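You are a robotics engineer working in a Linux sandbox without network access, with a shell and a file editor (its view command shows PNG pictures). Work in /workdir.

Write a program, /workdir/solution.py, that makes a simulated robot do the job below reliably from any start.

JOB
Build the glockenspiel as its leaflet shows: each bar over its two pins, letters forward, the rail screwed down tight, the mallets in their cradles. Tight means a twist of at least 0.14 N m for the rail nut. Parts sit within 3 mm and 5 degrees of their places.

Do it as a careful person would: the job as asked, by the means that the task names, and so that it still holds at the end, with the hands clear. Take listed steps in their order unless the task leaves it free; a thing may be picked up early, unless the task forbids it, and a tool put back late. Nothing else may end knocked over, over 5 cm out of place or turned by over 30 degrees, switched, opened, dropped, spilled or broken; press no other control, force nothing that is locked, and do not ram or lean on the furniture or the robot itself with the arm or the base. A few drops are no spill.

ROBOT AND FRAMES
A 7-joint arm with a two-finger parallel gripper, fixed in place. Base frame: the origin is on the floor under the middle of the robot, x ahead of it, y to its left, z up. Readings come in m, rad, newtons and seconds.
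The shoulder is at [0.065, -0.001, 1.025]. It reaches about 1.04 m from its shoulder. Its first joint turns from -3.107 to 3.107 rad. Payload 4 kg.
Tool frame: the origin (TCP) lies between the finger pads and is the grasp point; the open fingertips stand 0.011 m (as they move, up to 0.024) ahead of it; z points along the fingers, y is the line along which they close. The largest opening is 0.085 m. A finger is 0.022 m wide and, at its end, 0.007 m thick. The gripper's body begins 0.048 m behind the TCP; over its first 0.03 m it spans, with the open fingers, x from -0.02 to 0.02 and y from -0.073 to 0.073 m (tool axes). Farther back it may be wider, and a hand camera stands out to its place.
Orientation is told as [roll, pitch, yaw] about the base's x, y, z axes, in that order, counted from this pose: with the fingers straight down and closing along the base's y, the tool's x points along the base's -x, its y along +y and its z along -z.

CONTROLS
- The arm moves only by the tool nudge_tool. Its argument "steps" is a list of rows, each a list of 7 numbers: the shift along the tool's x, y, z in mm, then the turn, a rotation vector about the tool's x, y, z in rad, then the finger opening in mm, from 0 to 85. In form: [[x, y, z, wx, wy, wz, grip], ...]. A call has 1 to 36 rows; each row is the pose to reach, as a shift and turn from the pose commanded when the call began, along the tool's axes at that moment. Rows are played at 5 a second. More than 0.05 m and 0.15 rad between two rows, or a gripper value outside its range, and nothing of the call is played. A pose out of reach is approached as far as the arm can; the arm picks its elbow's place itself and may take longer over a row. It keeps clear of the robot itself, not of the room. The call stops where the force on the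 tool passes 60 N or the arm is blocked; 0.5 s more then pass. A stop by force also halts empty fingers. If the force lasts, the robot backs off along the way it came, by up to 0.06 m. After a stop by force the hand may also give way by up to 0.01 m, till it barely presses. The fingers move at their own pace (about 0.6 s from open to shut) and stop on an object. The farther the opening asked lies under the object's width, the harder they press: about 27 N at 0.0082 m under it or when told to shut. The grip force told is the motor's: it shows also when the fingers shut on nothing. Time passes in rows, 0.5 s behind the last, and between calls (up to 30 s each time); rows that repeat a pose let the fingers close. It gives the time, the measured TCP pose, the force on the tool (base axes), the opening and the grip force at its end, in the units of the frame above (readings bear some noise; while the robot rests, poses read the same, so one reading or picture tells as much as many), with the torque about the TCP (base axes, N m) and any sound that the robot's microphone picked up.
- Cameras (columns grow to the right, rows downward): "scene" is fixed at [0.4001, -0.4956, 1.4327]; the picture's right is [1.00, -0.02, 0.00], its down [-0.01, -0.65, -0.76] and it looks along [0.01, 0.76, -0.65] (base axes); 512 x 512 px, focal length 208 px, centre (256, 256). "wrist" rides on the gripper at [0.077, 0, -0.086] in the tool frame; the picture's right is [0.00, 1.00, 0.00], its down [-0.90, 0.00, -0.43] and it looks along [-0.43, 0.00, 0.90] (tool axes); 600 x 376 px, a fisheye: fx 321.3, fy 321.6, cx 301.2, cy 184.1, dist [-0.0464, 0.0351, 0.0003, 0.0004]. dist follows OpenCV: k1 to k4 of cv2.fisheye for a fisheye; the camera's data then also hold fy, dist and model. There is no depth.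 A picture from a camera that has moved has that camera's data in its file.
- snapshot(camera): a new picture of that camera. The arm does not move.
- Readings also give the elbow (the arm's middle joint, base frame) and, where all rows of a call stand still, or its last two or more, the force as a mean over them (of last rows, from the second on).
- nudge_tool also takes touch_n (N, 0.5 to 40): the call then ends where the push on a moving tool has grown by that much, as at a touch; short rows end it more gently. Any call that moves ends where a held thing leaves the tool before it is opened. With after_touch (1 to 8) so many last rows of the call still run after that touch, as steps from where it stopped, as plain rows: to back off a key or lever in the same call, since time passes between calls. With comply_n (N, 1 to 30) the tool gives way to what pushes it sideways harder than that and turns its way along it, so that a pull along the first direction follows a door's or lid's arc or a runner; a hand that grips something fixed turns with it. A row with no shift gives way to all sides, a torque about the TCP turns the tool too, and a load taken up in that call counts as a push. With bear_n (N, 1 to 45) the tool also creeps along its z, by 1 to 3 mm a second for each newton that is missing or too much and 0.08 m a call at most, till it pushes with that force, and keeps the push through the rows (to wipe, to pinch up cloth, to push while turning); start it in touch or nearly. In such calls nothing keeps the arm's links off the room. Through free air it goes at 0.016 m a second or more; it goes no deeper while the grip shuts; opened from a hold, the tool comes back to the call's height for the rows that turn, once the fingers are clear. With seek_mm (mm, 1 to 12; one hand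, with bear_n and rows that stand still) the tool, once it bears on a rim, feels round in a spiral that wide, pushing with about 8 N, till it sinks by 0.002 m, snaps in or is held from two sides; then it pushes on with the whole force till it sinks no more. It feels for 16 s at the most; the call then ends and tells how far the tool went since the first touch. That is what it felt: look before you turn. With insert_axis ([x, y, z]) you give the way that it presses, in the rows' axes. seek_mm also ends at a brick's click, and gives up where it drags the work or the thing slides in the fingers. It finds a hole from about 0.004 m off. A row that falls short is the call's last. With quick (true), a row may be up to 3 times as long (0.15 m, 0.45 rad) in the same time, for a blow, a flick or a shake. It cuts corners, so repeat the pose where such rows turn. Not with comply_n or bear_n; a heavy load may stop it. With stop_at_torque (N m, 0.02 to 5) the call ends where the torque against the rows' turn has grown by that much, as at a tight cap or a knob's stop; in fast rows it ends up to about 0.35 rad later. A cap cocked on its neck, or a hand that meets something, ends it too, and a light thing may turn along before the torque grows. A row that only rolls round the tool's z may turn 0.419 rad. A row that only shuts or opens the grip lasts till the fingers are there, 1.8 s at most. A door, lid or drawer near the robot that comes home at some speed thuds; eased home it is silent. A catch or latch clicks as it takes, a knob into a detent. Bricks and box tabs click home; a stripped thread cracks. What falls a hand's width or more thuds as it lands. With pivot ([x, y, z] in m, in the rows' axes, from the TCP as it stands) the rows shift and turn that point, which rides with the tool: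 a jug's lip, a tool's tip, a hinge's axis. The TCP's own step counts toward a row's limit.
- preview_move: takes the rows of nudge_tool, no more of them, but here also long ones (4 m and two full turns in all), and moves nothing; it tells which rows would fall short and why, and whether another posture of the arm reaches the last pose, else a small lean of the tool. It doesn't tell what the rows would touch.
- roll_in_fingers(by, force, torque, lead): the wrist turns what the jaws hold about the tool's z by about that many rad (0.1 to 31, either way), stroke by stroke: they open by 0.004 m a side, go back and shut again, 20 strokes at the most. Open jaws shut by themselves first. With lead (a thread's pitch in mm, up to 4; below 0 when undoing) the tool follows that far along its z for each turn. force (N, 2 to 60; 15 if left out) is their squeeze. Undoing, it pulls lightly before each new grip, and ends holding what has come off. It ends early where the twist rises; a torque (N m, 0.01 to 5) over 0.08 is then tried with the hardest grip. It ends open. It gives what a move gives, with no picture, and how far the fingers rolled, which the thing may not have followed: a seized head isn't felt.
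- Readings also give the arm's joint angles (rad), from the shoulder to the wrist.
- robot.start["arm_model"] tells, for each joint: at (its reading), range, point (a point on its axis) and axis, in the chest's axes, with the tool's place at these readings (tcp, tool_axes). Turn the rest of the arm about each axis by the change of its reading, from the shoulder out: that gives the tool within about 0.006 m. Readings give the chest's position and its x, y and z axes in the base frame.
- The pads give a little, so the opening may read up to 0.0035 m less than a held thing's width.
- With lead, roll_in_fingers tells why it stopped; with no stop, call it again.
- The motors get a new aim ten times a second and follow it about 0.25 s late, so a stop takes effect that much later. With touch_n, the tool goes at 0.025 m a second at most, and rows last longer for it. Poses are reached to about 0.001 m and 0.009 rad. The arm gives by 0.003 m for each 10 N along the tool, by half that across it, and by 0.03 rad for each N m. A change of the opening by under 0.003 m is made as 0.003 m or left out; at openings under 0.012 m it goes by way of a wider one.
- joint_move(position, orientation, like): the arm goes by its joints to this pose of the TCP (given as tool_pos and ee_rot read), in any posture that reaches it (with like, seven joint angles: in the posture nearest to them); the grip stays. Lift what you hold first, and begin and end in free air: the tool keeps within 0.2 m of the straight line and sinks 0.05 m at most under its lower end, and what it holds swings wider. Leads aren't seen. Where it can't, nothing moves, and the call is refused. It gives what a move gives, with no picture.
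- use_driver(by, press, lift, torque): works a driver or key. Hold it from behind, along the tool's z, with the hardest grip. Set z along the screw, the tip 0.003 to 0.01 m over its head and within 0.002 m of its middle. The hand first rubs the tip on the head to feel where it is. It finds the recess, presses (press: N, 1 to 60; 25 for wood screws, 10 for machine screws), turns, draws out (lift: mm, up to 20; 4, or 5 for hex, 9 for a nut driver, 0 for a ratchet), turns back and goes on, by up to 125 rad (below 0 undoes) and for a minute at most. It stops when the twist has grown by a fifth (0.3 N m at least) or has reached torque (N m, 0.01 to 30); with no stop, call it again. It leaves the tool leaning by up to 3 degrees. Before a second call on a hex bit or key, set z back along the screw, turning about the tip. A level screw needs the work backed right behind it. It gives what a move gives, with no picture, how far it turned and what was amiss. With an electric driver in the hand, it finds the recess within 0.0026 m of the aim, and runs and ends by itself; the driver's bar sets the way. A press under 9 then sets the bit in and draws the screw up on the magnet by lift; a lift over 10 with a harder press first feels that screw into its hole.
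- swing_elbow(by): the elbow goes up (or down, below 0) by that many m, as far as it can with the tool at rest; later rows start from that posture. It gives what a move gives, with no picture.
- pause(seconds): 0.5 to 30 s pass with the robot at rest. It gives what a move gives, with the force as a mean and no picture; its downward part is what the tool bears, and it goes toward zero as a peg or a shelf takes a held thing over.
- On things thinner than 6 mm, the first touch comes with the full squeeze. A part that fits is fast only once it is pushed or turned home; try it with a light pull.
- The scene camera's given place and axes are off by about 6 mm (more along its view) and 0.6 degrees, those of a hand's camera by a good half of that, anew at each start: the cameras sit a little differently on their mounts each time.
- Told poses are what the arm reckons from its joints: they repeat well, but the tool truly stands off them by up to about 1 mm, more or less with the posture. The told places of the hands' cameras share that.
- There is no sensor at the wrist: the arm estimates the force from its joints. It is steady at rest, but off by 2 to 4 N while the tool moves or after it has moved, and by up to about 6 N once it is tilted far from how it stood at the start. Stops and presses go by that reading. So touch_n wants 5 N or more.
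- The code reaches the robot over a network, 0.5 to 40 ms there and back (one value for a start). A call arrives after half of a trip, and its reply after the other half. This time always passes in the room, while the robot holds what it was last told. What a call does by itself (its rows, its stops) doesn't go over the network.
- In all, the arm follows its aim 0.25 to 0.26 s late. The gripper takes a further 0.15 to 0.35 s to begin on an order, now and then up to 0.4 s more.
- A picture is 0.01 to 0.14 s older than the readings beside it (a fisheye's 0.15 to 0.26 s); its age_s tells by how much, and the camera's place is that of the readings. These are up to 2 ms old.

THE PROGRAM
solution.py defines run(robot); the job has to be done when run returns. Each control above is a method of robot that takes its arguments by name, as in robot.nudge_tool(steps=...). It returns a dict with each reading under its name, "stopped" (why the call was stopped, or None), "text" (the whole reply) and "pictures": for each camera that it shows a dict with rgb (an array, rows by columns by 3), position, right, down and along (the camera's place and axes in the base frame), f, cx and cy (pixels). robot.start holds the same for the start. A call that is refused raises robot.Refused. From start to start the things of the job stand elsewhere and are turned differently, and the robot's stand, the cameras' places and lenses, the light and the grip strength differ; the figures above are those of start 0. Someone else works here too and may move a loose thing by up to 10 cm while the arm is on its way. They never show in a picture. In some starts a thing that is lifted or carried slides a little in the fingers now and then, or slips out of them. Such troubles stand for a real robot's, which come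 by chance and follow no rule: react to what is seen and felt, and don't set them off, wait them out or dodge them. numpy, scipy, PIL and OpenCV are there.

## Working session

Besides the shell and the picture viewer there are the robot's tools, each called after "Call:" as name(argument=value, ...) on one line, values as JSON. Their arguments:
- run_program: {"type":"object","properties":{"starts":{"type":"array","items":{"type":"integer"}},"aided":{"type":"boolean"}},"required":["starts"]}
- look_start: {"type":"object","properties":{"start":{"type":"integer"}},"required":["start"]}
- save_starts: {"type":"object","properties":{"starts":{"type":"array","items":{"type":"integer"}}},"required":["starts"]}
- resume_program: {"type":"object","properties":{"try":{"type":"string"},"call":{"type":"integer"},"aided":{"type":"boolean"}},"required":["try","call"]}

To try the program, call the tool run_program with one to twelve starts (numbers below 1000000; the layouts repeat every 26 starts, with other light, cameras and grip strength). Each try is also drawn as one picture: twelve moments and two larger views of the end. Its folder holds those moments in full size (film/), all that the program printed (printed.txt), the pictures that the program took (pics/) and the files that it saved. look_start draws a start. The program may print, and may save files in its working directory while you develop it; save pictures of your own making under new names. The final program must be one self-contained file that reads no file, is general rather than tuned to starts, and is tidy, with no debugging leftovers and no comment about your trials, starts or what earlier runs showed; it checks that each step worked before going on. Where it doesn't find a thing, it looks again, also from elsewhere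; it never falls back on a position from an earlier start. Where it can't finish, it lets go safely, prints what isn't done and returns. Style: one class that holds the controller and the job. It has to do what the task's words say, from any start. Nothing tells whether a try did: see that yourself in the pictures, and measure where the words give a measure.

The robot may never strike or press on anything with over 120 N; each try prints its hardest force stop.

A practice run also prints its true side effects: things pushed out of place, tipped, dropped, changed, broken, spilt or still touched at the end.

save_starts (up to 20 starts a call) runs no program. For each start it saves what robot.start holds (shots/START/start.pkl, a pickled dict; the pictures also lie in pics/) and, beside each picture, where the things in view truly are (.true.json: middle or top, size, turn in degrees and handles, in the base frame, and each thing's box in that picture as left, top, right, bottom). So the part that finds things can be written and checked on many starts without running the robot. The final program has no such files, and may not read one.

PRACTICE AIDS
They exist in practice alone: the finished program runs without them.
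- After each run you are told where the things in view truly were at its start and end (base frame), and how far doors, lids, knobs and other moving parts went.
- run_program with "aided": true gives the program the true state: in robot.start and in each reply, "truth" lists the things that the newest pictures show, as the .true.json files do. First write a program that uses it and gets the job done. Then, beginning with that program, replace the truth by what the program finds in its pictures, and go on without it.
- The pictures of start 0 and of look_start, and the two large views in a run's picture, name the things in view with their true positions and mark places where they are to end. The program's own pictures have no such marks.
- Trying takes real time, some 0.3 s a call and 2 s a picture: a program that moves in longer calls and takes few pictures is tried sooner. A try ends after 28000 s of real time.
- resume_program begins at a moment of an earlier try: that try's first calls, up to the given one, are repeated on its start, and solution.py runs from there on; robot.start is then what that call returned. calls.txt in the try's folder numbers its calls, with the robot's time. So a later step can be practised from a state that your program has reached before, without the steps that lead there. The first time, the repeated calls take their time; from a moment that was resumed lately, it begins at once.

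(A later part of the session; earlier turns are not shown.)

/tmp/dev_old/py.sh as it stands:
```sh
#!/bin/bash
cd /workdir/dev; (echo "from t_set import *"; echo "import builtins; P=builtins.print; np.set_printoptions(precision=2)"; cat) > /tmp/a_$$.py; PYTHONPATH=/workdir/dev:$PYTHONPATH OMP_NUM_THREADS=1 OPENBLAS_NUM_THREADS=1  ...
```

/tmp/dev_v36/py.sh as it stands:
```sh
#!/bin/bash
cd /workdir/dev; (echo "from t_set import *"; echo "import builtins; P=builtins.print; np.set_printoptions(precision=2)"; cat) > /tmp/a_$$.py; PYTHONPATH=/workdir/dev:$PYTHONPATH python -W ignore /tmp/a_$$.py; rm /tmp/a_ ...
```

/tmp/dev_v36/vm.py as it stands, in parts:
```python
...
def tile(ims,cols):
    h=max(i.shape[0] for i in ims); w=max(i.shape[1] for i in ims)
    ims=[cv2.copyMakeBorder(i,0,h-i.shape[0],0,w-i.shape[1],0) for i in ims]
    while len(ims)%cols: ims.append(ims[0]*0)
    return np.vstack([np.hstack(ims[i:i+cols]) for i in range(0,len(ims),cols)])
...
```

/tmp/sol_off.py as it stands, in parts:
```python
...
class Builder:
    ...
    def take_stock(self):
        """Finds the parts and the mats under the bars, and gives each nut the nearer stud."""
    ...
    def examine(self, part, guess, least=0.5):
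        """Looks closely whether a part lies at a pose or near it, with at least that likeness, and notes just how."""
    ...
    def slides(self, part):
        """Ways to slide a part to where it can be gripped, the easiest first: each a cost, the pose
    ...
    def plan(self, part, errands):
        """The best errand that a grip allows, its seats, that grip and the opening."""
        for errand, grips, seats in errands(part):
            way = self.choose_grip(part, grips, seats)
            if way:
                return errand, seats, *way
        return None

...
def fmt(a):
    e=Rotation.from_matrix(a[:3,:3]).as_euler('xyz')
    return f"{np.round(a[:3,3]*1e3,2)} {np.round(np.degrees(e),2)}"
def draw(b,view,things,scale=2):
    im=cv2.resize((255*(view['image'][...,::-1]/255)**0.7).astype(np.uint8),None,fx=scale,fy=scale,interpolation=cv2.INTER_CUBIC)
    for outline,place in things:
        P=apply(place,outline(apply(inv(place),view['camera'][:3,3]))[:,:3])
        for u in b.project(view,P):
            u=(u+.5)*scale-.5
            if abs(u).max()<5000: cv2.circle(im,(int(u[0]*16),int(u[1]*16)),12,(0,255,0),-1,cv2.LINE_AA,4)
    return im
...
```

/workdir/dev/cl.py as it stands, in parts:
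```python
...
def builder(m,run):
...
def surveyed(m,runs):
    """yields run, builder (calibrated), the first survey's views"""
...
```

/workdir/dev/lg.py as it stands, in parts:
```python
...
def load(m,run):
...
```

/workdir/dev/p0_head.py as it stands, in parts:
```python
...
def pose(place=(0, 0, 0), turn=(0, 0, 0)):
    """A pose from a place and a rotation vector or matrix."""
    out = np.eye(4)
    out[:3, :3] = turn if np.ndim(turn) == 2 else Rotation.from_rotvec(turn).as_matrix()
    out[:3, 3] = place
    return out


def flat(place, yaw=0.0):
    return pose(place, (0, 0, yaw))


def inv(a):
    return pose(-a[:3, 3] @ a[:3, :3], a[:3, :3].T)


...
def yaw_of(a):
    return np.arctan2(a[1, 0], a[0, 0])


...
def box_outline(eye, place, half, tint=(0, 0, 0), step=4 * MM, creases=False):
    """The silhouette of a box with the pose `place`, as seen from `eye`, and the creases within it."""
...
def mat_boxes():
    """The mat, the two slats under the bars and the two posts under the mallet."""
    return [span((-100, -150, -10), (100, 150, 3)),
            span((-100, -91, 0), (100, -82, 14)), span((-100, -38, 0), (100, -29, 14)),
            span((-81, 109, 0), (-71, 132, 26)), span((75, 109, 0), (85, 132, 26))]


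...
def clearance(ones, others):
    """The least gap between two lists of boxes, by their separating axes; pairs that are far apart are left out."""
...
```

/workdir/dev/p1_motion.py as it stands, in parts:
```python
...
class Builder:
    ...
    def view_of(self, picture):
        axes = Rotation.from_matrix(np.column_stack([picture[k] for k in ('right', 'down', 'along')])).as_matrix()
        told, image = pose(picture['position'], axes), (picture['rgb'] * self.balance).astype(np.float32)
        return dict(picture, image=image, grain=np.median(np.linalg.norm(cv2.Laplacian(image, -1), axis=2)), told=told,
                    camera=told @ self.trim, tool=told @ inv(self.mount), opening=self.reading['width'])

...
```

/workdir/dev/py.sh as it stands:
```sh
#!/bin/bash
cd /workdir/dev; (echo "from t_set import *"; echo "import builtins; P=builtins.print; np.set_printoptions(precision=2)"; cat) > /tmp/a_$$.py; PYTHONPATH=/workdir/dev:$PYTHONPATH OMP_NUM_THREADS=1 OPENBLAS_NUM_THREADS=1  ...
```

```bash
cd /workdir/runs/069_start146; ls; ls pics | wc -l; sed -n 150,290p calls.txt | cut -c1-150; cat /workdir/dev/exp10.py; sed -n 400,460p /workdir/dev/p0_head.py
```

```text
calls.txt
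film
film.png
pics
printed.txt
solution.py
342
150 231.2 s snapshot
151 234.0 s nudge_tool
152 234.0 s snapshot
153 238.6 s nudge_tool
154 238.6 s snapshot
155 243.1 s nudge_tool
156 243.1 s snapshot
157 245.4 s nudge_tool
158 245.4 s snapshot
159 248.2 s nudge_tool
160 250.5 s nudge_tool
161 250.5 s snapshot
162 251.5 s nudge_tool
163 253.4 s nudge_tool
164 254.7 s nudge_tool
165 256.2 s nudge_tool
166 260.7 s nudge_tool
167 262.6 s nudge_tool
168 263.9 s nudge_tool
169 265.6 s nudge_tool
170 269.8 s nudge_tool
171 269.8 s snapshot
172 273.0 s nudge_tool
173 273.0 s snapshot
174 277.6 s nudge_tool
175 277.6 s snapshot
176 280.7 s nudge_tool
177 280.7 s snapshot
178 282.5 s nudge_tool
179 286.5 s nudge_tool
180 286.5 s snapshot
181 287.4 s nudge_tool
182 289.3 s nudge_tool
183 290.6 s nudge_tool
184 292.1 s nudge_tool
185 295.1 s swing_elbow
186 298.3 s nudge_tool
187 299.6 s nudge_tool
188 300.9 s nudge_tool
189 303.8 s nudge_tool
190 303.8 s snapshot
191 307.0 s nudge_tool
192 307.0 s snapshot
193 310.9 s nudge_tool
194 310.9 s snapshot
195 313.4 s nudge_tool
196 313.5 s snapshot
197 318.0 s nudge_tool
198 318.0 s snapshot
199 322.5 s nudge_tool
200 322.5 s snapshot
201 325.7 s nudge_tool
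202 325.7 s snapshot
203 332.9 s nudge_tool
204 335.3 s nudge_tool
205 338.0 s nudge_tool
206 338.9 s nudge_tool
207 340.8 s nudge_tool
208 341.7 s nudge_tool
209 343.8 s nudge_tool
210 346.3 s nudge_tool
211 346.3 s snapshot
212 349.6 s nudge_tool
213 349.6 s snapshot
214 354.0 s nudge_tool
215 354.0 s snapshot
216 357.1 s nudge_tool
217 357.1 s snapshot
218 358.8 s nudge_tool
219 362.7 s nudge_tool
220 362.7 s snapshot
221 363.6 s nudge_tool
222 365.2 s nudge_tool
223 366.6 s nudge_tool
224 368.6 s nudge_tool
225 371.3 s swing_elbow
226 374.8 s nudge_tool
227 374.8 s snapshot
228 378.2 s nudge_tool
229 378.2 s snapshot
230 382.7 s nudge_tool
231 382.7 s snapshot
232 384.1 s swing_elbow
233 387.2 s nudge_tool
234 387.2 s snapshot
235 389.1 s nudge_tool
236 393.0 s nudge_tool
237 393.0 s snapshot
238 393.9 s nudge_tool
239 395.6 s nudge_tool
240 396.8 s nudge_tool
241 398.7 s nudge_tool
242 401.3 s swing_elbow
243 404.8 s nudge_tool
244 404.9 s snapshot
245 408.2 s nudge_tool
246 408.2 s snapshot
247 412.5 s nudge_tool
248 412.5 s snapshot
249 413.9 s swing_elbow
250 417.0 s nudge_tool
251 417.0 s snapshot
252 422.0 s nudge_tool
253 426.2 s nudge_tool
254 426.2 s snapshot
255 427.1 s nudge_tool
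256 428.8 s nudge_tool
257 430.1 s nudge_tool
258 432.0 s nudge_tool
259 435.7 s nudge_tool
260 435.7 s snapshot
261 439.0 s nudge_tool
262 439.0 s snapshot
263 443.5 s nudge_tool
264 443.5 s snapshot
265 446.7 s nudge_tool
266 446.7 s snapshot
267 451.5 s nudge_tool
268 455.6 s nudge_tool
269 455.6 s snapshot
270 456.5 s nudge_tool
271 458.2 s nudge_tool
272 459.4 s nudge_tool
273 461.4 s nudge_tool
274 465.1 s nudge_tool
275 465.1 s snapshot
276 468.4 s nudge_tool
277 468.4 s snapshot
278 472.7 s nudge_tool
279 472.7 s snapshot
280 475.8 s nudge_tool
281 475.8 s snapshot
282 480.5 s nudge_tool
283 484.6 s nudge_tool
284 484.7 s snapshot
285 485.6 s nudge_tool
286 487.2 s nudge_tool
287 488.5 s nudge_tool
288 490.4 s nudge_tool
289 491.9 s swing_elbow
290 495.6 s nudge_tool
def run(robot):
    tr,i,name=open('/workdir/dev/case.txt').read().strip().split(','); b=resumed(robot,tr,int(i))
    try:
        for n in name.split('+'):
            p=[p for p in b.kit if p.name==n][0]
            if p.pose is None: p.pose=pickle.load(open(f'/workdir/runs/{tr}/log.pkl','rb'))[int(i)+1]['poses'][n]
            b.install(p)
    except Failure as e: print('Stopped',e)
    finally: pickle.dump(LOG,open('log.pkl','wb'))
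    seat = flat((PIN_X[index], ROW_Y - NODE * length, FELT_Z + BAR_HEIGHT / 2), np.pi / 2)
    return make_part('bar', f'{BAR_NAMES[index]} bar', seat, [(0, pose())], forms, turning=turning, length=length,
                     hues=BAR_HUES[index], rest=SLAT_Z + BAR_HEIGHT / 2, hover=13 * MM)


def make_rail():
    """The rail goes on either way round, and may be rolled a little where the hand has to lean."""
    spots = [(25 * abs(x - 0.078), x) for x in (0.078, 0.092, 0.063, 0.048, 0.033)]
    turns = [(12 * abs(roll), pose(turn=(roll, 0, 0)) @ flat((0, 0, 0), yaw))
             for roll, yaw in product(np.linspace(-0.16, 0.16, 17), (0, np.pi))]
    return make_part('rail', 'rail', flat((0, ROW_Y, COLLAR_Z + RAIL_HALF[2])), turns,
                     slab_forms(rail_outline, RAIL_HALF, spots, 2.5 * MM), length=2 * RAIL_HALF[0], hues=(8, 34),
                     rest=RAIL_HALF[2], hover=24 * MM)


def make_nut(which, x):
    """A lying nut may be gripped from any side; one that stands on its rim is gripped across that."""
    width, half = 2 * NUT_RADIUS, np.array([NUT_RADIUS, NUT_RADIUS, NUT_HEIGHT / 2])
    circle, leans = np.arange(96) * np.pi / 48, np.arange(-3, 7) * 0.15
    lying = dict(on_edge=False, outline=nut_outline, half=half,
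                 grips=[(100 * high, grip_at(0, high - 4 * MM, heading, lean, width))
                        for high, heading, lean in product((0, 3.5 * MM), circle, np.linspace(0, 1.1, 12) ** 0.7)])
    standing = dict(on_edge=True, outline=partial(turned_outline, nut_outline, [2, 0, 1]), half=half[[2, 0, 1]],
                    grips=[(100 * abs(aside), grip_at(aside, -6 * MM, heading, lean, width))
                           for aside, heading, lean in product((0, -7 * MM, 7 * MM), (0, np.pi), leans)])
    return make_part('nut', f'{which} nut', flat((x, ROW_Y, COLLAR_Z + 2 * RAIL_HALF[2] + NUT_HEIGHT / 2)),
                     [(0, flat((0, 0, 0), yaw)) for yaw in circle[::4]], [lying, standing],
                     turning=[(0, grip_at(0, -4 * MM, 0, lean, width)) for lean in (0.9, 1.0, 1.1)],
                     width=width, length=width, rest=NUT_HEIGHT / 2, hover=15 * MM)


def make_mallet(which, y):
    """Only grips near the head, with the camera on that side, show the head in the fingers."""
    width, half = 2 * SHAFT_RADIUS, np.array([HEAD_X + HEAD_RADIUS, SHAFT_RADIUS, SHAFT_RADIUS])
    rolls, leans = np.linspace(-0.75, 0.75, 11), (-0.25, 0, 0.25, 0.5)
    grips = [(15 * abs(x - 0.04) + 200 * high + (lean < 0),
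              pose(turn=(roll, 0, 0)) @ grip_at(x, high - 6 * MM, 0, lean, width))
             for x, high, roll, lean in product((0.04, 0.025, 0.055), (0, 3 * MM), rolls, leans)]
    turning = [(15 * abs(x - 0.04), grip_at(x, -5 * MM, heading, lean, width))
               for x, heading, lean in product((0.06, 0.04, 0.02, 0.005, -0.025, -0.055), (0, np.pi), leans)]
    lying = dict(on_edge=False, outline=mallet_outline, half=half)
    return make_part('mallet', f'{which} mallet', flat((0, y, CRADLE_Z)),
                     [(0, pose(turn=(roll, 0, 0))) for roll in np.linspace(-0.9, 0.9, 13)], [lying], grips=grips,
                     turning=turning, width=width, length=192 * MM, hues=(12, 55), rest=REST_MALLET_Z, hover=15 * MM)


def make_kit():
    """The parts, in the leaflet's order."""
    return [*map(make_bar, range(8)), make_rail(), make_nut('left', -STUD_X), make_nut('right', STUD_X),
            make_mallet('rear', CRADLE_Y[0]), make_mallet('front', CRADLE_Y[1])]


def bulk(part, place):
    """Boxes round a part at a pose."""
    head = [(place @ pose((HEAD_X, 0, 0)), np.full(3, HEAD_RADIUS))] if part.kind == 'mallet' else []
    return [(place, part.half)] + head
```

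```bash
cd /workdir/dev; grep -n "def obstacles" -A22 p?_*.py; cat dbg.py; cat mk.sh; cat drop.py
```

```text
p1_motion.py:118:    def obstacles(self, but=None):
p1_motion.py-119-        """Boxes round all that is known to stand in the way; the leaflet's comes last."""
p1_motion.py-120-        boxes = [(pose((0, 0, self.table - 0.503)), np.array([2, 2, 0.5]))]
p1_motion.py-121-        boxes += [box for part in self.kit if part.pose is not None and part is not but and part is not self.part
p1_motion.py-122-                  for box in bulk(part, self.place_of(part))]
p1_motion.py-123-        boxes += [box for mat in self.mats for box in placed(mat, mat_boxes())]
p1_motion.py-124-        if self.frame is not None:
p1_motion.py-125-            boxes += placed(self.frame, frame_boxes())
p1_motion.py-126-            if self.leaflet is not None:
p1_motion.py-127-                boxes += placed(self.leaflet, leaflet_boxes())
p1_motion.py-128-            else:
p1_motion.py-129-                boxes += placed(self.frame @ pose((0, 0.12, 0)), leaflet_boxes(spare=110))
p1_motion.py-130-        return boxes
p1_motion.py-131-
p1_motion.py-132-    def routes(self, start, goal):
p1_motion.py-133-        """Ways between two poses as lists of corners, low and direct ones first."""
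p1_motion.py-134-        def raised(tool, z):
p1_motion.py-135-            tool = shifted(tool, UP * max(0, self.table + z - tool[2, 3]))
p1_motion.py-136-            inward = unit((self.shoulder - tool[:3, 3]) * (1, 1, 0))
p1_motion.py-137-            return shifted(tool, inward * max(0, self.stretch(tool) - FULL_STRETCH + 3 * MM))
p1_motion.py-138-
p1_motion.py-139-        def forward(tool):
p1_motion.py-140-            return shifted(tool, -self.frame[:3, 1] * max(0, apply(inv(self.frame), tool[:3, 3])[1] - 0.02))


import pickle, time
def fmt(a):
    e=Rotation.from_matrix(a[:3,:3]).as_euler('xyz')
    return f"{np.round(a[:3,3]*1e3,2)} {np.round(np.degrees(e),2)}"
def draw(b,view,things,scale=2):
    im=cv2.resize((255*(view['image'][...,::-1]/255)**0.7).astype(np.uint8),None,fx=scale,fy=scale,interpolation=cv2.INTER_CUBIC)
    for outline,place in things:
        P=apply(place,outline(apply(inv(place),view['camera'][:3,3]))[:,:3])
        for u in b.project(view,P):
            u=(u+.5)*scale-.5
            if abs(u).max()<5000: cv2.circle(im,(int(u[0]*16),int(u[1]*16)),12,(0,255,0),-1,cv2.LINE_AA,4)
    return im
def state(b,tag=''):
    r=b.reading
    print(tag,'t',r['time_s'],'tool',fmt(inv(b.frame)@b.tool) if b.frame is not None else r['tool_pos'],'F',r.get('mean force',r['ft_force']),'T',r['ft_torque'],'w',r['width'],r['gripper_force'],(r['stopped'] or '')[:90],[l for l in r['text'].split('\n') if ':' not in l or l.startswith(('sound','heard','roll'))])

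import hashlib, inspect
LOG=[]
_look=Builder.look
def _logged(self):
    r=self.robot.snapshot(camera='wrist'); v=self.view_of(r['pictures']['wrist'])
    tags=[f.function for f in inspect.stack(0)[1:6] if f.function not in('<listcomp>','build','run')]
    LOG.append(dict({k:x for k,x in v.items() if k not in('rgb','image')},md5=hashlib.md5(np.ascontiguousarray(v['rgb']).tobytes()).hexdigest(),tags=tags,truth=r.get('truth'),
        frame=self.frame,trim=self.trim,held=None if self.part is None else self.held.copy(),part=getattr(self.part,'name',None),t=self.reading['time_s'],joints=self.reading['joint angles'],
        poses={p.name:p.pose for p in self.kit},done=[p.name for p in self.kit if p.done],leaflet=self.leaflet,mats=list(self.mats),balance=self.balance.copy()))
    return v
Builder.look=_logged
PLAYS=[]
_p0=Builder.play
def _p1(self,poses,opening=None,**k):
    a=self.aim; why=_p0(self,poses,opening,**k); r=self.reading
    PLAYS.append(dict(t=r['time_s'],start=a,goal=poses[-1],tool=self.tool,F=r['ft_force'],T=r['ft_torque'],w=r['width'],why=why,j=r['joint angles'],k=k,view=len(LOG)-1,text=r['text'] if why else ''))
    return why
Builder.play=_p1
_print=print
OUT=open('dev.txt','w') if __name__!='sol_off' else None
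def print(*a):
    _print(f"{B[0].reading['time_s']:.0f}|{len(LOG)-1}",*a,file=OUT,flush=True) if B else _print(*a)
B=[]
def run(robot):
    np.set_printoptions(suppress=True,linewidth=200)
    B.append(Builder(robot))
    try: B[0].build()
    finally: pickle.dump(LOG,open('log.pkl','wb')); pickle.dump(PLAYS,open('plays.pkl','wb')); _print('left',[p.name for p in B[0].kit if not p.done])
def resumed(robot,run,i):
    np.set_printoptions(suppress=True,linewidth=200)
    s=int(run.split('start')[-1]); st=pickle.load(open(f'/workdir/shots/{s%26}/start.pkl','rb'))
    robot.start.setdefault('arm_model',st['arm_model'])
    b=Builder(robot); B.append(b); LL=pickle.load(open(f'/workdir/runs/{run}/log.pkl','rb')); v=LL[i]
    b.frame=v['frame']; b.trim=v['trim']; b.table=b.frame[2,3]; b.leaflet=v['leaflet']; b.held=v['held']
    for p in b.kit:
        p.pose=v['poses'][p.name]; p.done=p.name in v['done']
        if p.name==v['part']: b.part=p; b.opening=0.0
    v0=[v for v in LL if v['tags'][0] in('approach','fetch')][0]
    if 'mats' in v: b.mats=v['mats']; b.balance=v['balance']
    else:
        keep=[p.pose for p in b.kit]
        for p in b.kit: p.pose=v0['poses'][p.name]
        b.mats=b.find_mats()
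        for p,k in zip(b.kit,keep): p.pose=k
    return b
#!/bin/bash
# mk.sh extra files... : builds solution.py
cd /workdir/dev
(cat p0_head.py; echo; echo; cat p1_motion.py; echo; for f in p2_find.py p3_cal.py "$@"; do cat $f; echo; done) > ../solution.py
python -c "import ast;ast.parse(open('/workdir/solution.py').read())"
_play=Builder.play; DROPS={}; RNG=np.random.default_rng(int(time.time()))
def _dropping(self,poses,opening=None,**k):
    p=self.part
    if p is not None and len(poses)>8 and [f.function for f in inspect.stack(0)[1:4]]==['move','travel','aim_at_seat']:
        n=DROPS.setdefault(p.name,int(RNG.random()<0.4) if p.kind=='bar' else 2 if p.kind=='rail' else 1)
        if n:
            DROPS[p.name]-=1; j=int(RNG.integers(1,len(poses)-3,2).max()); _play(self,poses[:j]); _play(self,poses[j:j+5]+poses[j:j+5][-1:],p.width+0.02); self.set_fingers(0.0)
            return 'TEST DROP'
    return _play(self,poses,opening,**k)
Builder.play=_dropping
```

```bash
cd /workdir/dev; ./py.sh <<'E'
import cl
run='069_start146'
m.print=P
for run,b,views in cl.surveyed(m,[run]):
    _,V,files=cl.builder(m,run)
    b.survey=lambda d,s:views
    keep=m.SURVEYS; m.SURVEYS=keep[:1]; b.take_stock(); m.SURVEYS=keep
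    for mat in b.mats: P('mat',mat[:3,3],np.degrees(yaw_of(mat)))
    calls=[int(os.path.basename(f).split('_')[0]) for f in files]
    P(calls[40:70], len(calls))
    ims=[]
    for c in (150,158,161,171,175,180,190,192,194,196,198,200,202,211,213,215,217,220,227,237):
        snaps=[int(l.split()[0]) for l in open(f'/workdir/runs/{run}/calls.txt') if 'snapshot' in l]
        P(len(snaps),len(files)) if c==150 else 0
        i=snaps.index(c); j=json.load(open(files[i][:-3]+'json')) if 0 else None
        v=V(i); v=dict(v); 
        import json
        from PIL import Image
        j=json.load(open(files[i][:-3]+'json')); j['rgb']=np.array(Image.open(files[i]).convert('RGB')); v=b.view_of(j)
        things=[(lambda eye,bx=bx:box_outline(eye,bx[0],bx[1]),mat) for mat in b.mats for bx in mat_boxes()]
        im=m.draw(b,v,things,1); cv2.putText(im,str(c),(5,20),0,0.7,(0,255,255),2); ims.append(cv2.resize(im,None,fx=0.66,fy=0.66,interpolation=cv2.INTER_AREA))
    from vm import tile
    cv2.imwrite('/workdir/v/a.png',tile(ims,4))
E
```

```text
mat [0.42 0.58 0.73] -46.08690616195768
mat [0.84 0.11 0.73] -43.29527940353968
[149, 152, 158, 161, 165, 167, 177, 180, 182, 184, 186, 189, 192, 203, 205, 208, 210, 213, 224, 226, 229, 231, 233, 235, 237, 247, 249, 252, 254, 257] 169
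169 169
```

View /workdir/v/a.png

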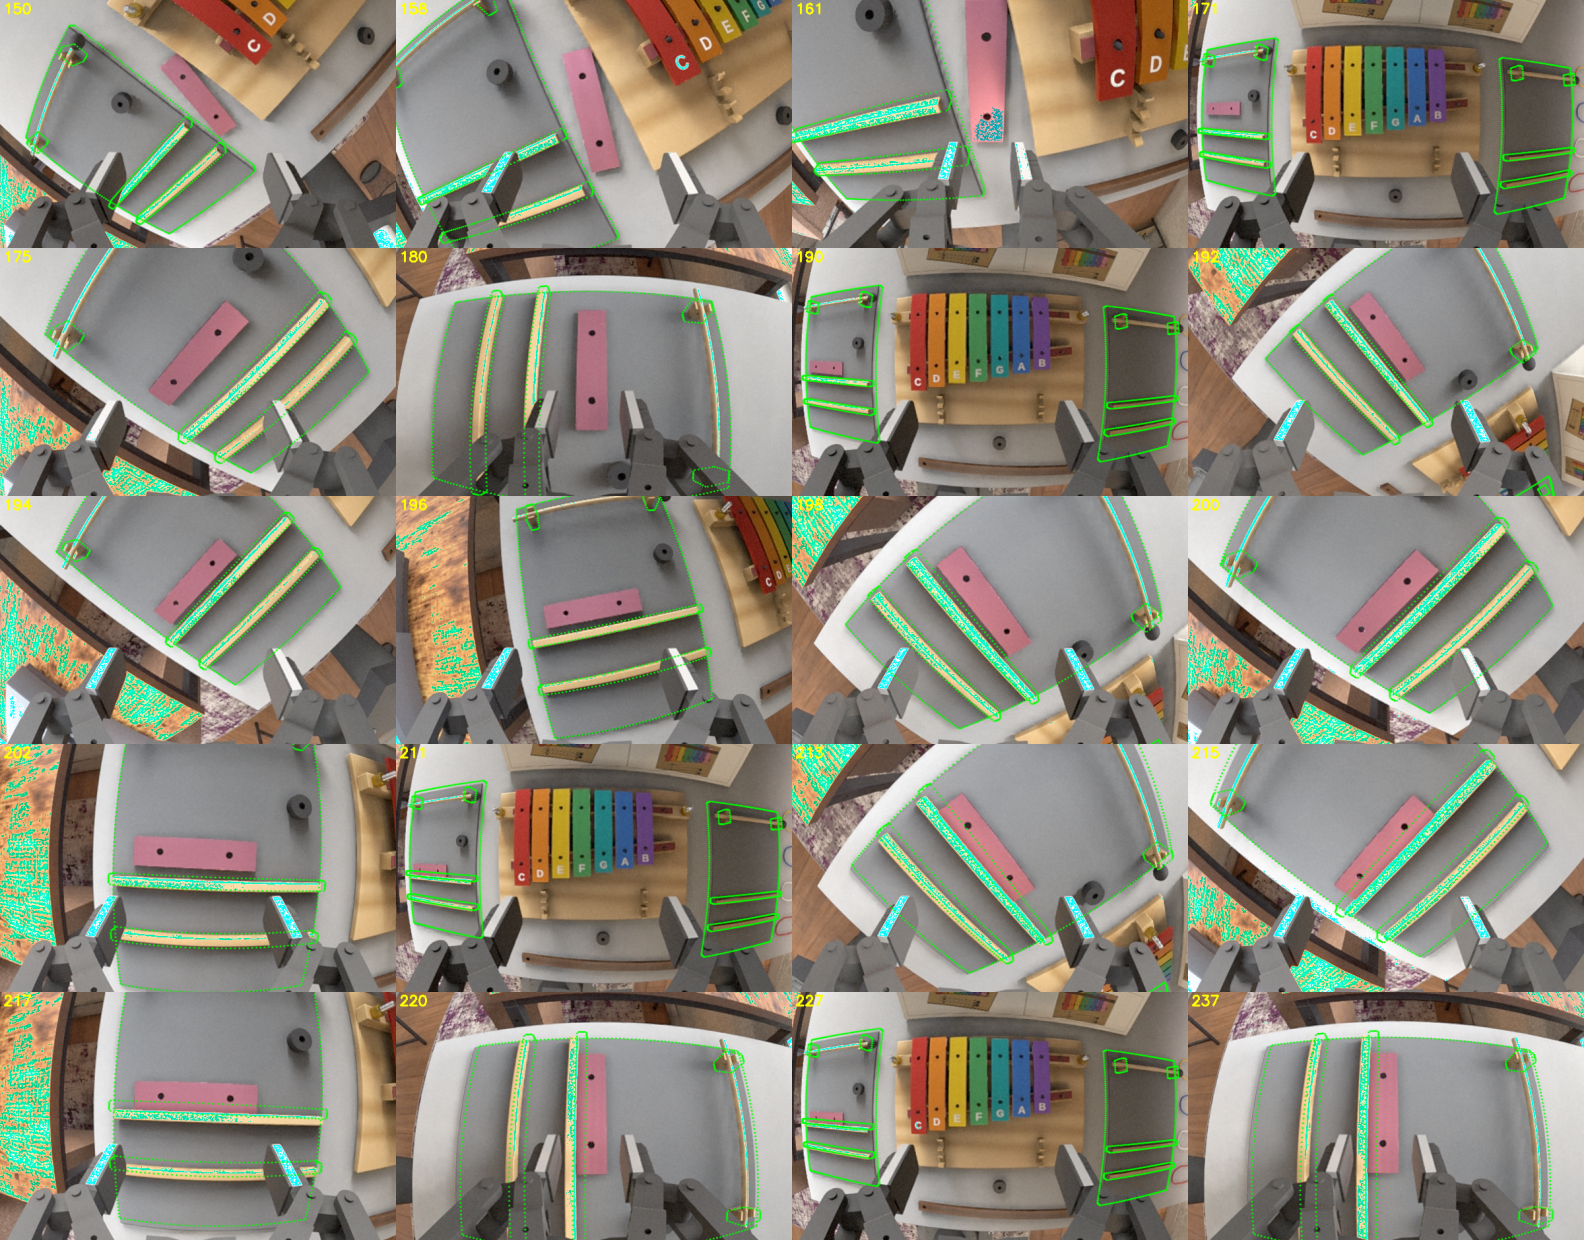

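```bash
cd /workdir/dev; cat > t_146.txt <<'E'
import cl,json
from PIL import Image
run='069_start146'
m.print=P
for run,b,views in cl.surveyed(m,[run]): pass
_,V,files=cl.builder(m,run)
b.survey=lambda d,s:views
keep=m.SURVEYS; m.SURVEYS=keep[:1]; b.take_stock(); m.SURVEYS=keep
snaps=[int(l.split()[0]) for l in open(f'/workdir/runs/{run}/calls.txt') if 'snapshot' in l]
def W(c):
    i=snaps.index(c); j=json.load(open(files[i][:-3]+'json')); j['rgb']=np.array(Image.open(files[i]).convert('RGB')); return b.view_of(j)
for p in b.kit[:7]: p.done=True
p=b.kit[7]; mat=b.mats[0]; fmt=m.fmt
g=mat@flat((-0.03,-0.008,0.0075))
E
(cat t_146.txt; cat <<'E'
for tr in ((198,200,202),(213,215,217),(229,231,234),(246,248,251),(262,264,266),(277,279,281)):
    b.close_views=lambda *a:[W(c) for c in tr]
    ok=b.examine(p,g); g=p.pose
    P(tr,ok,fmt(inv(mat)@p.pose),p.face_down,p.on_edge)
    pl=b.plan(p,b.errands)
    if pl: P('  plan',pl[0].__name__,fmt(inv(mat)@p.pose@pl[2]),pl[3])
    else:
        for w in b.slides(p): P('  slide',round(w[0],2),fmt(inv(mat)@w[1]),w[2],w[3]@mat[:3,:3]*1e3)
E
) | ./py.sh
```

```text
pink bar examined [-337.21  -12.36    7.5 ] [-0.   -0.   -3.19] [0.95] 
(198, 200, 202) True [-24.83  -8.71   7.5 ] [  0.     0.   179.21] True False
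  slide 0.41 [-19.45  18.72  30.2 ] [180.     0.    89.21] False [ -0.29 -21.     0.  ]
  slide 0.48 [43.26 -4.65 30.2 ] [180.     0.    89.21] False [-51.     0.71   0.  ]
  slide 1.14 [-92.93 -12.77  30.2 ] [180.     0.    89.21] False [100.99  -1.4    0.  ]
  slide 1.3 [-24.83  -8.71  34.2 ] [-180.      0.    111.71] True [-14.64  15.05   0.  ]
  slide 1.33 [-24.83  -8.71  34.2 ] [180.     0.   111.71] True [ 0.29 21.    0.  ]
  slide 1.35 [-24.83  -8.71  34.2 ] [180.     0.   111.71] True [22.22 21.61  0.  ]
  slide 1.57 [-24.83  -8.71  34.2 ] [180.     0.   111.71] True [-51.     0.71   0.  ]
  slide 1.97 [-24.83  -8.71  34.2 ] [180.     0.   111.71] True [100.99  -1.4    0.  ]
pink bar examined [-337.44  -27.54    7.5 ] [ -0.    -0.   177.77] [0.   0.93 0.93] 
(213, 215, 217) True [-24.42 -23.89   7.5 ] [  -0.     -0.   -179.83] True False
  plan tip_over [ 25.31 -23.74  30.59] [ 180.    -40.11 -179.83] 0.038000000000000006
pink bar examined [-337.41  -27.47    7.5 ] [ -0.    -0.   177.82] [0.93] 
(229, 231, 234) True [-24.4  -23.81   7.5 ] [0.   0.   0.22] True False
  plan tip_over [ 25.34 -23.62  30.59] [ 180.    -40.11 -179.78] 0.038000000000000006
pink bar examined [-337.36  -27.27    7.5 ] [ 0.   -0.   -2.25] [0.93] 
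(246, 248, 251) True [-24.36 -23.62   7.5 ] [  -0.      0.   -179.85] True False
  plan tip_over [ 25.38 -23.48  30.59] [ 180.    -40.11 -179.85] 0.038000000000000006
pink bar examined [-337.17  -27.56    7.5 ] [ -0.    -0.   177.63] [0.94] 
(262, 264, 266) True [-24.15 -23.89   7.5 ] [  -0.     -0.   -179.97] True False
  plan tip_over [ 25.58 -23.86  30.59] [ 180.    -40.11 -179.97] 0.038000000000000006
pink bar examined [-337.34  -27.36    7.5 ] [  0.    -0.   177.88] [0.94] 
(277, 279, 281) True [-24.33 -23.7    7.5 ] [   0.     -0.   -179.72] True False
  plan tip_over [ 25.4  -23.46  30.59] [-180.    -40.11 -179.72] 0.038000000000000006
```

```bash
cd /workdir/dev; ./py.sh <<'E'
a=[(flat((0,0,0),0.3),np.array([.05,.0125,.0025]))]; c=[(flat((0,0.005,0),0.0),np.array([.1,.005,.007]))]
P(clearance(a,c), clearance([(a[0][0]@pose(turn=(0.001,0,0)),a[0][1])],c))
E
grep -n "clearance(" p?_*.py; sed -n 1,260p p1_motion.py
```

```text
0.0 -0.009512498747884584
p0_head.py:331:def clearance(ones, others):
p1_motion.py:161:            return self.reachable(tool, 3 * MM) and clearance(placed(tool, boxes), obstacles) > least
p1_motion.py:177:        here, there = (clearance(placed(tool, boxes), obstacles) - MM for tool in (self.aim, goal))
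p1_motion.py:198:                    and clearance(placed(tool, hand_boxes(opening)), obstacles) > 15 * MM):
p2_find.py:226:        return clearance([(place, part.half * 0.5)], [table, leaflet, *boxes]) > -1 * MM
p3_cal.py:194:                and clearance(bulk(part, part.pose), bulk(other, other.pose)) < within]
p4_job.py:17:        room, to_leaflet = clearance(boxes, obstacles[:-1]), clearance(boxes, obstacles[-1:])
p4_job.py:69:            margins = sum(clearance([(spot, part.half + np.array(room) * MM)], obstacles) > 0
p4_job.py:131:        least = min(clearance([(shifted(level, MM * UP), part.half)], obstacles), 0) - MM
p4_job.py:140:                if (clearance([(shifted(there, MM * UP), part.half)], obstacles) < least
p4_job.py:143:                if clearance(bulk(part, shifted(there, 20 * MM * UP)), obstacles) < 0:
class Setback(Exception):
    """A step did not work and may be tried again."""


class Failure(Exception):
    """The job cannot go on."""


class Builder:
    """The controller of the arm, its sight, and the job."""

    def __init__(self, robot):
        self.robot = robot
        self.reading = robot.start
        self.aim = self.tool                  # the pose that the arm was last told to hold
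        self.opening = min(self.reading['width'], 0.085)
        arm = robot.start['arm_model']
        self.shoulder = np.array(robot.start['chest position']) + [*arm['point'][0][:2], arm['point'][1][2]]
        self.mount = pose(MOUNT_PLACE, Rotation.from_euler('xyz', MOUNT_ANGLES).as_matrix())
        self.trim = pose()                    # the camera's true pose in its told pose
        self.balance = np.ones(3)             # gains that take the colour cast out of its pictures
        self.table = TABLE_Z
        self.frame = self.leaflet = None
        self.kit = make_kit()
        self.mats = []
        self.part = self.held = None          # the part in the fingers and its pose in the tool's axes

    # ---------------------------------------------------------------- moving

    @property
    def tool(self):
        turn = Rotation.from_euler('xyz', self.reading['ee_rot']).as_matrix() @ np.diag([-1.0, 1.0, -1.0])
        return pose(self.reading['tool_pos'], turn)

    def stands_at(self, tool):
        return np.all(np.less(gap(tool, self.tool), (6 * MM, 0.05)))

    def to_wrist(self, tool):
        """The line from the shoulder to the wrist that a tool pose needs."""
        return tool[:3, 3] - WRIST_TO_TCP * tool[:3, 2] - self.shoulder

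    def stretch(self, tool):
        return np.linalg.norm(self.to_wrist(tool))

    def bearing(self, place):
        return np.arctan2(place[1] - self.shoulder[1], place[0] - self.shoulder[0])

    def play(self, poses, opening=None, **options):
        """Goes through poses, one a row. Returns why the arm stopped early, if it did."""
        if opening is not None:
            self.opening = opening
        for first in range(0, len(poses), 36):
            part, start = poses[first:first + 36], self.aim
            rows = [[*(d[:3, 3] / MM).tolist(), *rotvec(d).tolist(), float(self.opening / MM)]
                    for d in (inv(start) @ p for p in part)]
            self.reading = self.robot.nudge_tool(steps=rows, **options)
            ended_early = self.reading['stopped'] or 'out of reach' in self.reading['text']
            if not ended_early and not self.stands_at(part[-1]):
                print('LAG', np.round(gap(part[-1], self.tool), 4), np.round(self.reading['joint angles'], 2))  # DEV
                self.reading = self.robot.pause(seconds=1)
            arrived = self.stands_at(part[-1])
            self.aim = part[-1] if arrived and not ended_early else self.tool
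            print('SHORT', np.round(gap(part[-1], self.tool), 4), np.round(self.reading['joint angles'], 2), round(self.stretch(part[-1]), 3), [l[50:130] for l in self.reading['text'].split('\n') if 'out of' in l]) if not self.reading['stopped'] and (ended_early or not arrived) else 0  # DEV
            if self.reading['stopped'] or not arrived:
                return self.reading['stopped'] or 'fell short'
        return None

    @staticmethod
    def rows(a, b, step=0.04, turn=0.12):
        distance, angle = gap(a, b)
        count = int(max(1, np.ceil(distance / step), np.ceil(angle / turn)))
        return [blend(a, b, k / count) for k in range(1, count + 1)]

    def move(self, *targets, opening=None, step=0.04, rest=1, **options):
        """Goes straight from pose to pose."""
        poses = [self.aim]
        for target in targets:
            poses += self.rows(poses[-1], target, step, min(0.12, 4 * step))
        return self.play(poses[1:] + poses[-1:] * rest, opening, **options)

    def set_fingers(self, opening):
        self.play([self.aim] * 2, opening)

    def lift_elbow(self):
        """Brings the elbow up again if it has drifted to one side."""
        ahead, elbow = unit(self.to_wrist(self.tool)), np.array(self.reading['elbow']) - self.shoulder
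        side = unit(np.cross(UP, ahead))
        if abs(elbow @ side) > 0.5 * elbow @ np.cross(ahead, side):
            print('ELBOW', np.round(self.reading['joint angles'], 2))  # DEV
            self.reading = self.robot.swing_elbow(by=0.25)

    def perch(self, bearing, radius=0.45, lean=0.65):
        """A pose high above the table."""
        return hand(self.shoulder + [radius * np.cos(bearing), radius * np.sin(bearing), 0.03], bearing, lean)

    def unwind(self, tool):
        """Goes to a pose in free air by the joints, into the arm's usual posture."""
        angles = Rotation.from_matrix(tool[:3, :3] @ np.diag([-1.0, 1.0, -1.0])).as_euler('xyz')
        self.reading = self.robot.joint_move(position=tool[:3, 3].tolist(), orientation=angles.tolist(),
                                             like=[float(self.bearing(tool[:3, 3])), 0.2, 0, 1.6, 0, 0.8, 0])
        self.aim = self.tool

    # ---------------------------------------------------------------- keeping clear

    def reachable(self, tool, spare=0.0):
        """Whether the arm takes a pose with its elbow up and its wrist joints inside their ranges."""
        stretch, ahead = self.stretch(tool), unit(self.to_wrist(tool))
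        if not 0.27 < stretch < FULL_STRETCH + spare:
            return False
        side = unit(np.cross(UP, ahead))
        bend = np.arccos(min(1, (FOREARM ** 2 + stretch ** 2 - UPPER_ARM ** 2) / (2 * FOREARM * stretch)))
        hinge = np.cross(np.cos(bend) * ahead + np.sin(bend) * np.cross(side, ahead), tool[:3, 2])
        return hinge @ side > 0.3 - 30 * spare and -unit(hinge) @ tool[:3, 1] > np.cos(2.7)

    def place_of(self, part):
        return self.frame @ part.seat if part.done else part.pose

    def obstacles(self, but=None):
        """Boxes round all that is known to stand in the way; the leaflet's comes last."""
        boxes = [(pose((0, 0, self.table - 0.503)), np.array([2, 2, 0.5]))]
        boxes += [box for part in self.kit if part.pose is not None and part is not but and part is not self.part
                  for box in bulk(part, self.place_of(part))]
        boxes += [box for mat in self.mats for box in placed(mat, mat_boxes())]
        if self.frame is not None:
            boxes += placed(self.frame, frame_boxes())
            if self.leaflet is not None:
                boxes += placed(self.leaflet, leaflet_boxes())
            else:
                boxes += placed(self.frame @ pose((0, 0.12, 0)), leaflet_boxes(spare=110))
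        return boxes

    def routes(self, start, goal):
        """Ways between two poses as lists of corners, low and direct ones first."""
        def raised(tool, z):
            tool = shifted(tool, UP * max(0, self.table + z - tool[2, 3]))
            inward = unit((self.shoulder - tool[:3, 3]) * (1, 1, 0))
            return shifted(tool, inward * max(0, self.stretch(tool) - FULL_STRETCH + 3 * MM))

        def forward(tool):
            return shifted(tool, -self.frame[:3, 1] * max(0, apply(inv(self.frame), tool[:3, 3])[1] - 0.02))

        middle, halfway = apply(self.frame, (0, -0.1, 0.1)), (start + goal)[:3, 3] / 2
        ways = [[], [forward(start)], [forward(goal)], [forward(start), forward(goal)],
                [hand(halfway, self.bearing(halfway), 0.1)],
                [forward(start), hand(middle, self.bearing(middle), 0.2), forward(goal)]]
        for heights in ((0.06, 0.08, 0.1, 0.12), (0.15, 0.19, 0.24)):
            for way, z in product(ways, heights):
                if self.part is not None or z > 0.09:
                    yield [start] + [raised(corner, z) for corner in (start, *way, goal)] + [goal]

    def escapes(self, tool):
        """Poses before and above one in a tight corner, with the hand more upright."""
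        upright = hand(tool[:3, 3], self.bearing(tool[:3, 3]))
        for back, up, side, share in product((0.15, 0.1, 0.2), (0.04, 0.01, 0.08), (0, 0.04, -0.04), (0.3, 0.1)):
            yield shifted(blend(tool, upright, share), self.frame[:3, :3] @ (side, -back, up))

    def travel(self, goal, opening=None):
        """Goes to a pose by a way that keeps the hand and its load clear of everything known."""
        def free(tool):
            least = min(margin, here + gap(self.aim, tool)[0] / 10, there + gap(goal, tool)[0] / 10)
            return self.reachable(tool, 3 * MM) and clearance(placed(tool, boxes), obstacles) > least

        def passable(*corners):
            return all(free(tool) for a, b in zip(corners, corners[1:]) for tool in self.rows(a, b, 0.012, 0.06))

        def ends():
            yield self.aim, goal
            yield from product(*([end, *islice((via for via in self.escapes(end) if passable(end, via)), 2)]
                                 for end in (self.aim, goal)))

        self.lift_elbow()
        if opening is not None and opening < self.opening:
            self.set_fingers(opening)
        obstacles, boxes = self.obstacles(), hand_boxes(self.opening if opening is None else opening)
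        if self.part is not None:
            boxes = hand_boxes(self.part.width) + bulk(self.part, self.held)
        here, there = (clearance(placed(tool, boxes), obstacles) - MM for tool in (self.aim, goal))
        for margin in (10 * MM, 3 * MM):
            for corners in (corners for pair in ends() for corners in self.routes(*pair) if passable(*corners)):
                corners = [b for a, b in zip([self.aim] + corners, corners + [goal]) if max(gap(a, b)) > 1e-4]
                why = self.move(*corners or [goal], opening=opening, step=0.045 if self.part is None else 0.022, rest=2)
                if why:
                    raise Setback(f'the arm stopped on its way: {why}')
                self.aim = blend(self.aim, self.tool, 0.4)
                return
        raise Setback('no clear way for the hand')

    def look_at(self, point, distance, turn=0.0, slant=0.0, opening=0.085):
        """Takes a picture of a point from overhead, or with a slant, as nearly as the arm can."""
        obstacles, bearing = self.obstacles(), self.bearing(point)
        square = yaw_of(self.frame) + np.pi / 2
        leans = sorted((0.0, 0.2, 0.4, 0.55, 0.7, 0.85, 1.0), key=lambda lean: abs(lean + slant - 0.38))
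        headings = (square + turn, bearing + turn / 2, bearing, bearing - 0.5, bearing + 0.5)
        for sight, lean, heading in product(((0, -0.05, 1), (0, -0.35, 1.15), (0, -0.55, 1.5)), leans, headings):
            tool = hand((0, 0, 0), heading, lean)
            tool = shifted(tool, point - apply(tool @ self.mount, distance * np.array(sight)))
            if (self.reachable(tool) and self.stretch(tool) < 0.715
                    and clearance(placed(tool, hand_boxes(opening)), obstacles) > 15 * MM):
                self.travel(tool, opening)
                return self.look()
        return None

    # ---------------------------------------------------------------- seeing

    def view_of(self, picture):
        axes = Rotation.from_matrix(np.column_stack([picture[k] for k in ('right', 'down', 'along')])).as_matrix()
        told, image = pose(picture['position'], axes), (picture['rgb'] * self.balance).astype(np.float32)
        return dict(picture, image=image, grain=np.median(np.linalg.norm(cv2.Laplacian(image, -1), axis=2)), told=told,
                    camera=told @ self.trim, tool=told @ inv(self.mount), opening=self.reading['width'])

    def look(self):
        return self.view_of(self.robot.snapshot(camera='wrist')['pictures']['wrist'])

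    @staticmethod
    def project(view, points):
        q = apply(inv(view['camera']), points)
        radius = np.hypot(q[..., 0], q[..., 1]) + 1e-12
        angle = np.minimum(np.arctan2(radius, q[..., 2]), 1.6)
        scale = angle * np.polyval([*view['dist'][::-1], 1], angle ** 2) / radius
        return scale[..., None] * q[..., :2] * (view['f'], view['fy']) + (view['cx'], view['cy'])

    def visible(self, view, pixels):
        """Which pixels lie in the picture and clear of the gripper."""
        if 'mask' not in view:
            mask = view['mask'] = np.pad(np.ones(np.array(view['image'].shape[:2]) - 6, np.uint8), 3)
            for place, half in placed(view['tool'], finger_boxes(view['opening'])):
                corners = self.project(view, apply(place, box_points(half, 0.02))).astype(np.float32)
                hull = np.round(cv2.convexHull(corners) * 4).astype(np.int32)
                cv2.fillConvexPoly(mask, hull, 0, shift=2)
                cv2.polylines(mask, [hull], True, 0, 5, shift=2)
        return self.sample(view['mask'], pixels, cv2.INTER_NEAREST) > 0

    @staticmethod
    def sample(image, pixels, mode=cv2.INTER_LINEAR):
        grid = np.ascontiguousarray(pixels, np.float32)
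        out = cv2.remap(image, grid if grid.ndim == 3 else grid[:, None], None, mode)
        return out if grid.ndim == 3 else out[:, 0]

    def edges(self, view, outline, place, reach, hidden):
        """Seeks each point of an outline within `reach` pixels across its edge.

        Returns the points, the pixels that each moves outward for a metre along the base's
        axes, the pixels by which its edge lies farther out, the edge's contrast, and on which
        side it is darker.
        """
        rows = outline(apply(inv(place), view['camera'][:3, 3]))
        points = apply(place, rows[:, :3])
        pixels = self.project(view, points)
        seen = self.visible(view, pixels) & ~behind(view['camera'][:3, 3], points, hidden)
        if not seen.any():
            return np.zeros((0, 3)), np.zeros((0, 3)), np.zeros(0), np.zeros(0), np.zeros(0)
        rows, points, pixels = rows[seen], points[seen], pixels[seen]
        slopes = np.stack([self.project(view, points + 1e-5 * axis) - pixels for axis in np.eye(3)], -1) / 1e-5
        along = unit(np.einsum('nij,nj->ni', slopes, rows[:, 3:6] @ place[:3, :3].T))
        across = along[:, ::-1] * (1, -1)
        across *= np.sign(np.einsum('ni,nij,nj->n', across, slopes, rows[:, 6:9] @ place[:3, :3].T))[:, None]
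        steps = np.arange(-reach - 1, reach + 1.01, 0.25)
        run = pixels[:, None] + steps[None, :, None] * across[:, None]
        profile = sum(self.sample(view['image'], run + s * along[:, None], cv2.INTER_CUBIC) for s in (-0.8, 0, 0.8)) / 3
        change, steps, tint = profile[:, 6:] - profile[:, :-6], steps[3:-3], rows[:, 9:]
```

```bash
cd /workdir/dev; cat t_chain2.txt
```

```text
import time
m.print=lambda *a:None
H=int(os.environ.get('H',0)); K=os.environ.get('K','bar'); N=int(os.environ.get('N',6))
def step(b,p):
    pl=b.plan(p,b.errands)
    if not pl:
        w=b.slides(p)
        if not w: return 'STUCK'
        p.pose=shifted(p.pose,w[0][3]); return 'slide'
    e,seats,grip,op=pl; p.tried.append(p.pose@grip)
    c,seat=b.choose_seat(p,inv(grip),seats,b.obstacles(p)); n=e.__name__
    if n=='put': return 'put'+('!' if not b.reachable(b.frame@seat@grip) else '')
    p.pose=b.frame@seat; b.lay_down=lambda *a:None
    if n=='tip_over': m.Builder.tip_over(b,p,seats); p.face_down=False; p.pose=p.pose@flat((0,0,0),np.pi*0)
    elif n=='roll_over': m.Builder.roll_over(b,p,seats); p.pose[2,3]=b.table+MAT[2]+p.half[2]
    else: p.pose=flat(p.pose[:3,3],yaw_of(p.pose))
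    del b.lay_down
    return n[:4]
for k,(run,b,L) in enumerate(stocked()):
    if k%2!=H: continue
    rng=np.random.default_rng(k); out=[]; t=time.time(); keep=[p.pose for p in b.kit]
    for n in range(N):
        i={'bar':rng.choice([0,3,5,6,7]),'rail':8,'nut':9+rng.integers(2),'mallet':11+rng.integers(2)}[K]; p=b.kit[i]
        for j,q in enumerate(b.kit): q.pose=keep[j]; q.done=j<i; q.tried=[]; q.face_down=False
        if keep[i] is None: continue
        ob=b.obstacles(p); A=keep[i]; Z=b.frame@p.seat
        for _ in range(200):
            u=rng.uniform(); xy=(A*(1-u)+Z*u)[:2,3]+rng.normal(size=2)*0.04; yaw=yaw_of(A)+rng.normal()*{'bar':0.7,'rail':0.2,'nut':3,'mallet':0.3}[K]
            ss=[flat((*xy,b.table+z*MM+p.half[2]+6*MM*(K=='mallet')),yaw) for z in (0,5,12,15,32,42)]
            ok=[s for s in ss if clearance(bulk(p,shifted(s,0.5*MM*UP)),ob)>0]
            if ok and clearance(bulk(p,shifted(ok[0],-3.5*MM*UP)),ob)<0 and clearance([(shifted(ok[0],-(11 if K=='mallet' else 4)*MM*UP),p.half*(0.5,1,1))],ob)<0: break
        s=ok[0] if ok else A
        p.pose=s; p.face_down=K in('bar','nut') and n%3==2; ch=['D' if p.face_down else '']
        while len(ch)<9 and not ch[-1].startswith(('put','STUCK')): ch.append(step(b,p))
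        out.append('-'.join(ch)+(str(np.round(apply(inv(b.frame),p.pose[:3,3])*1e3).astype(int).tolist()+[i,round(np.degrees(yaw_of(inv(b.frame)@p.pose)))]).replace(' ','') if not ch[-1].startswith('put') else ''))
    P(run[-7:],round(time.time()-t),*out)
```

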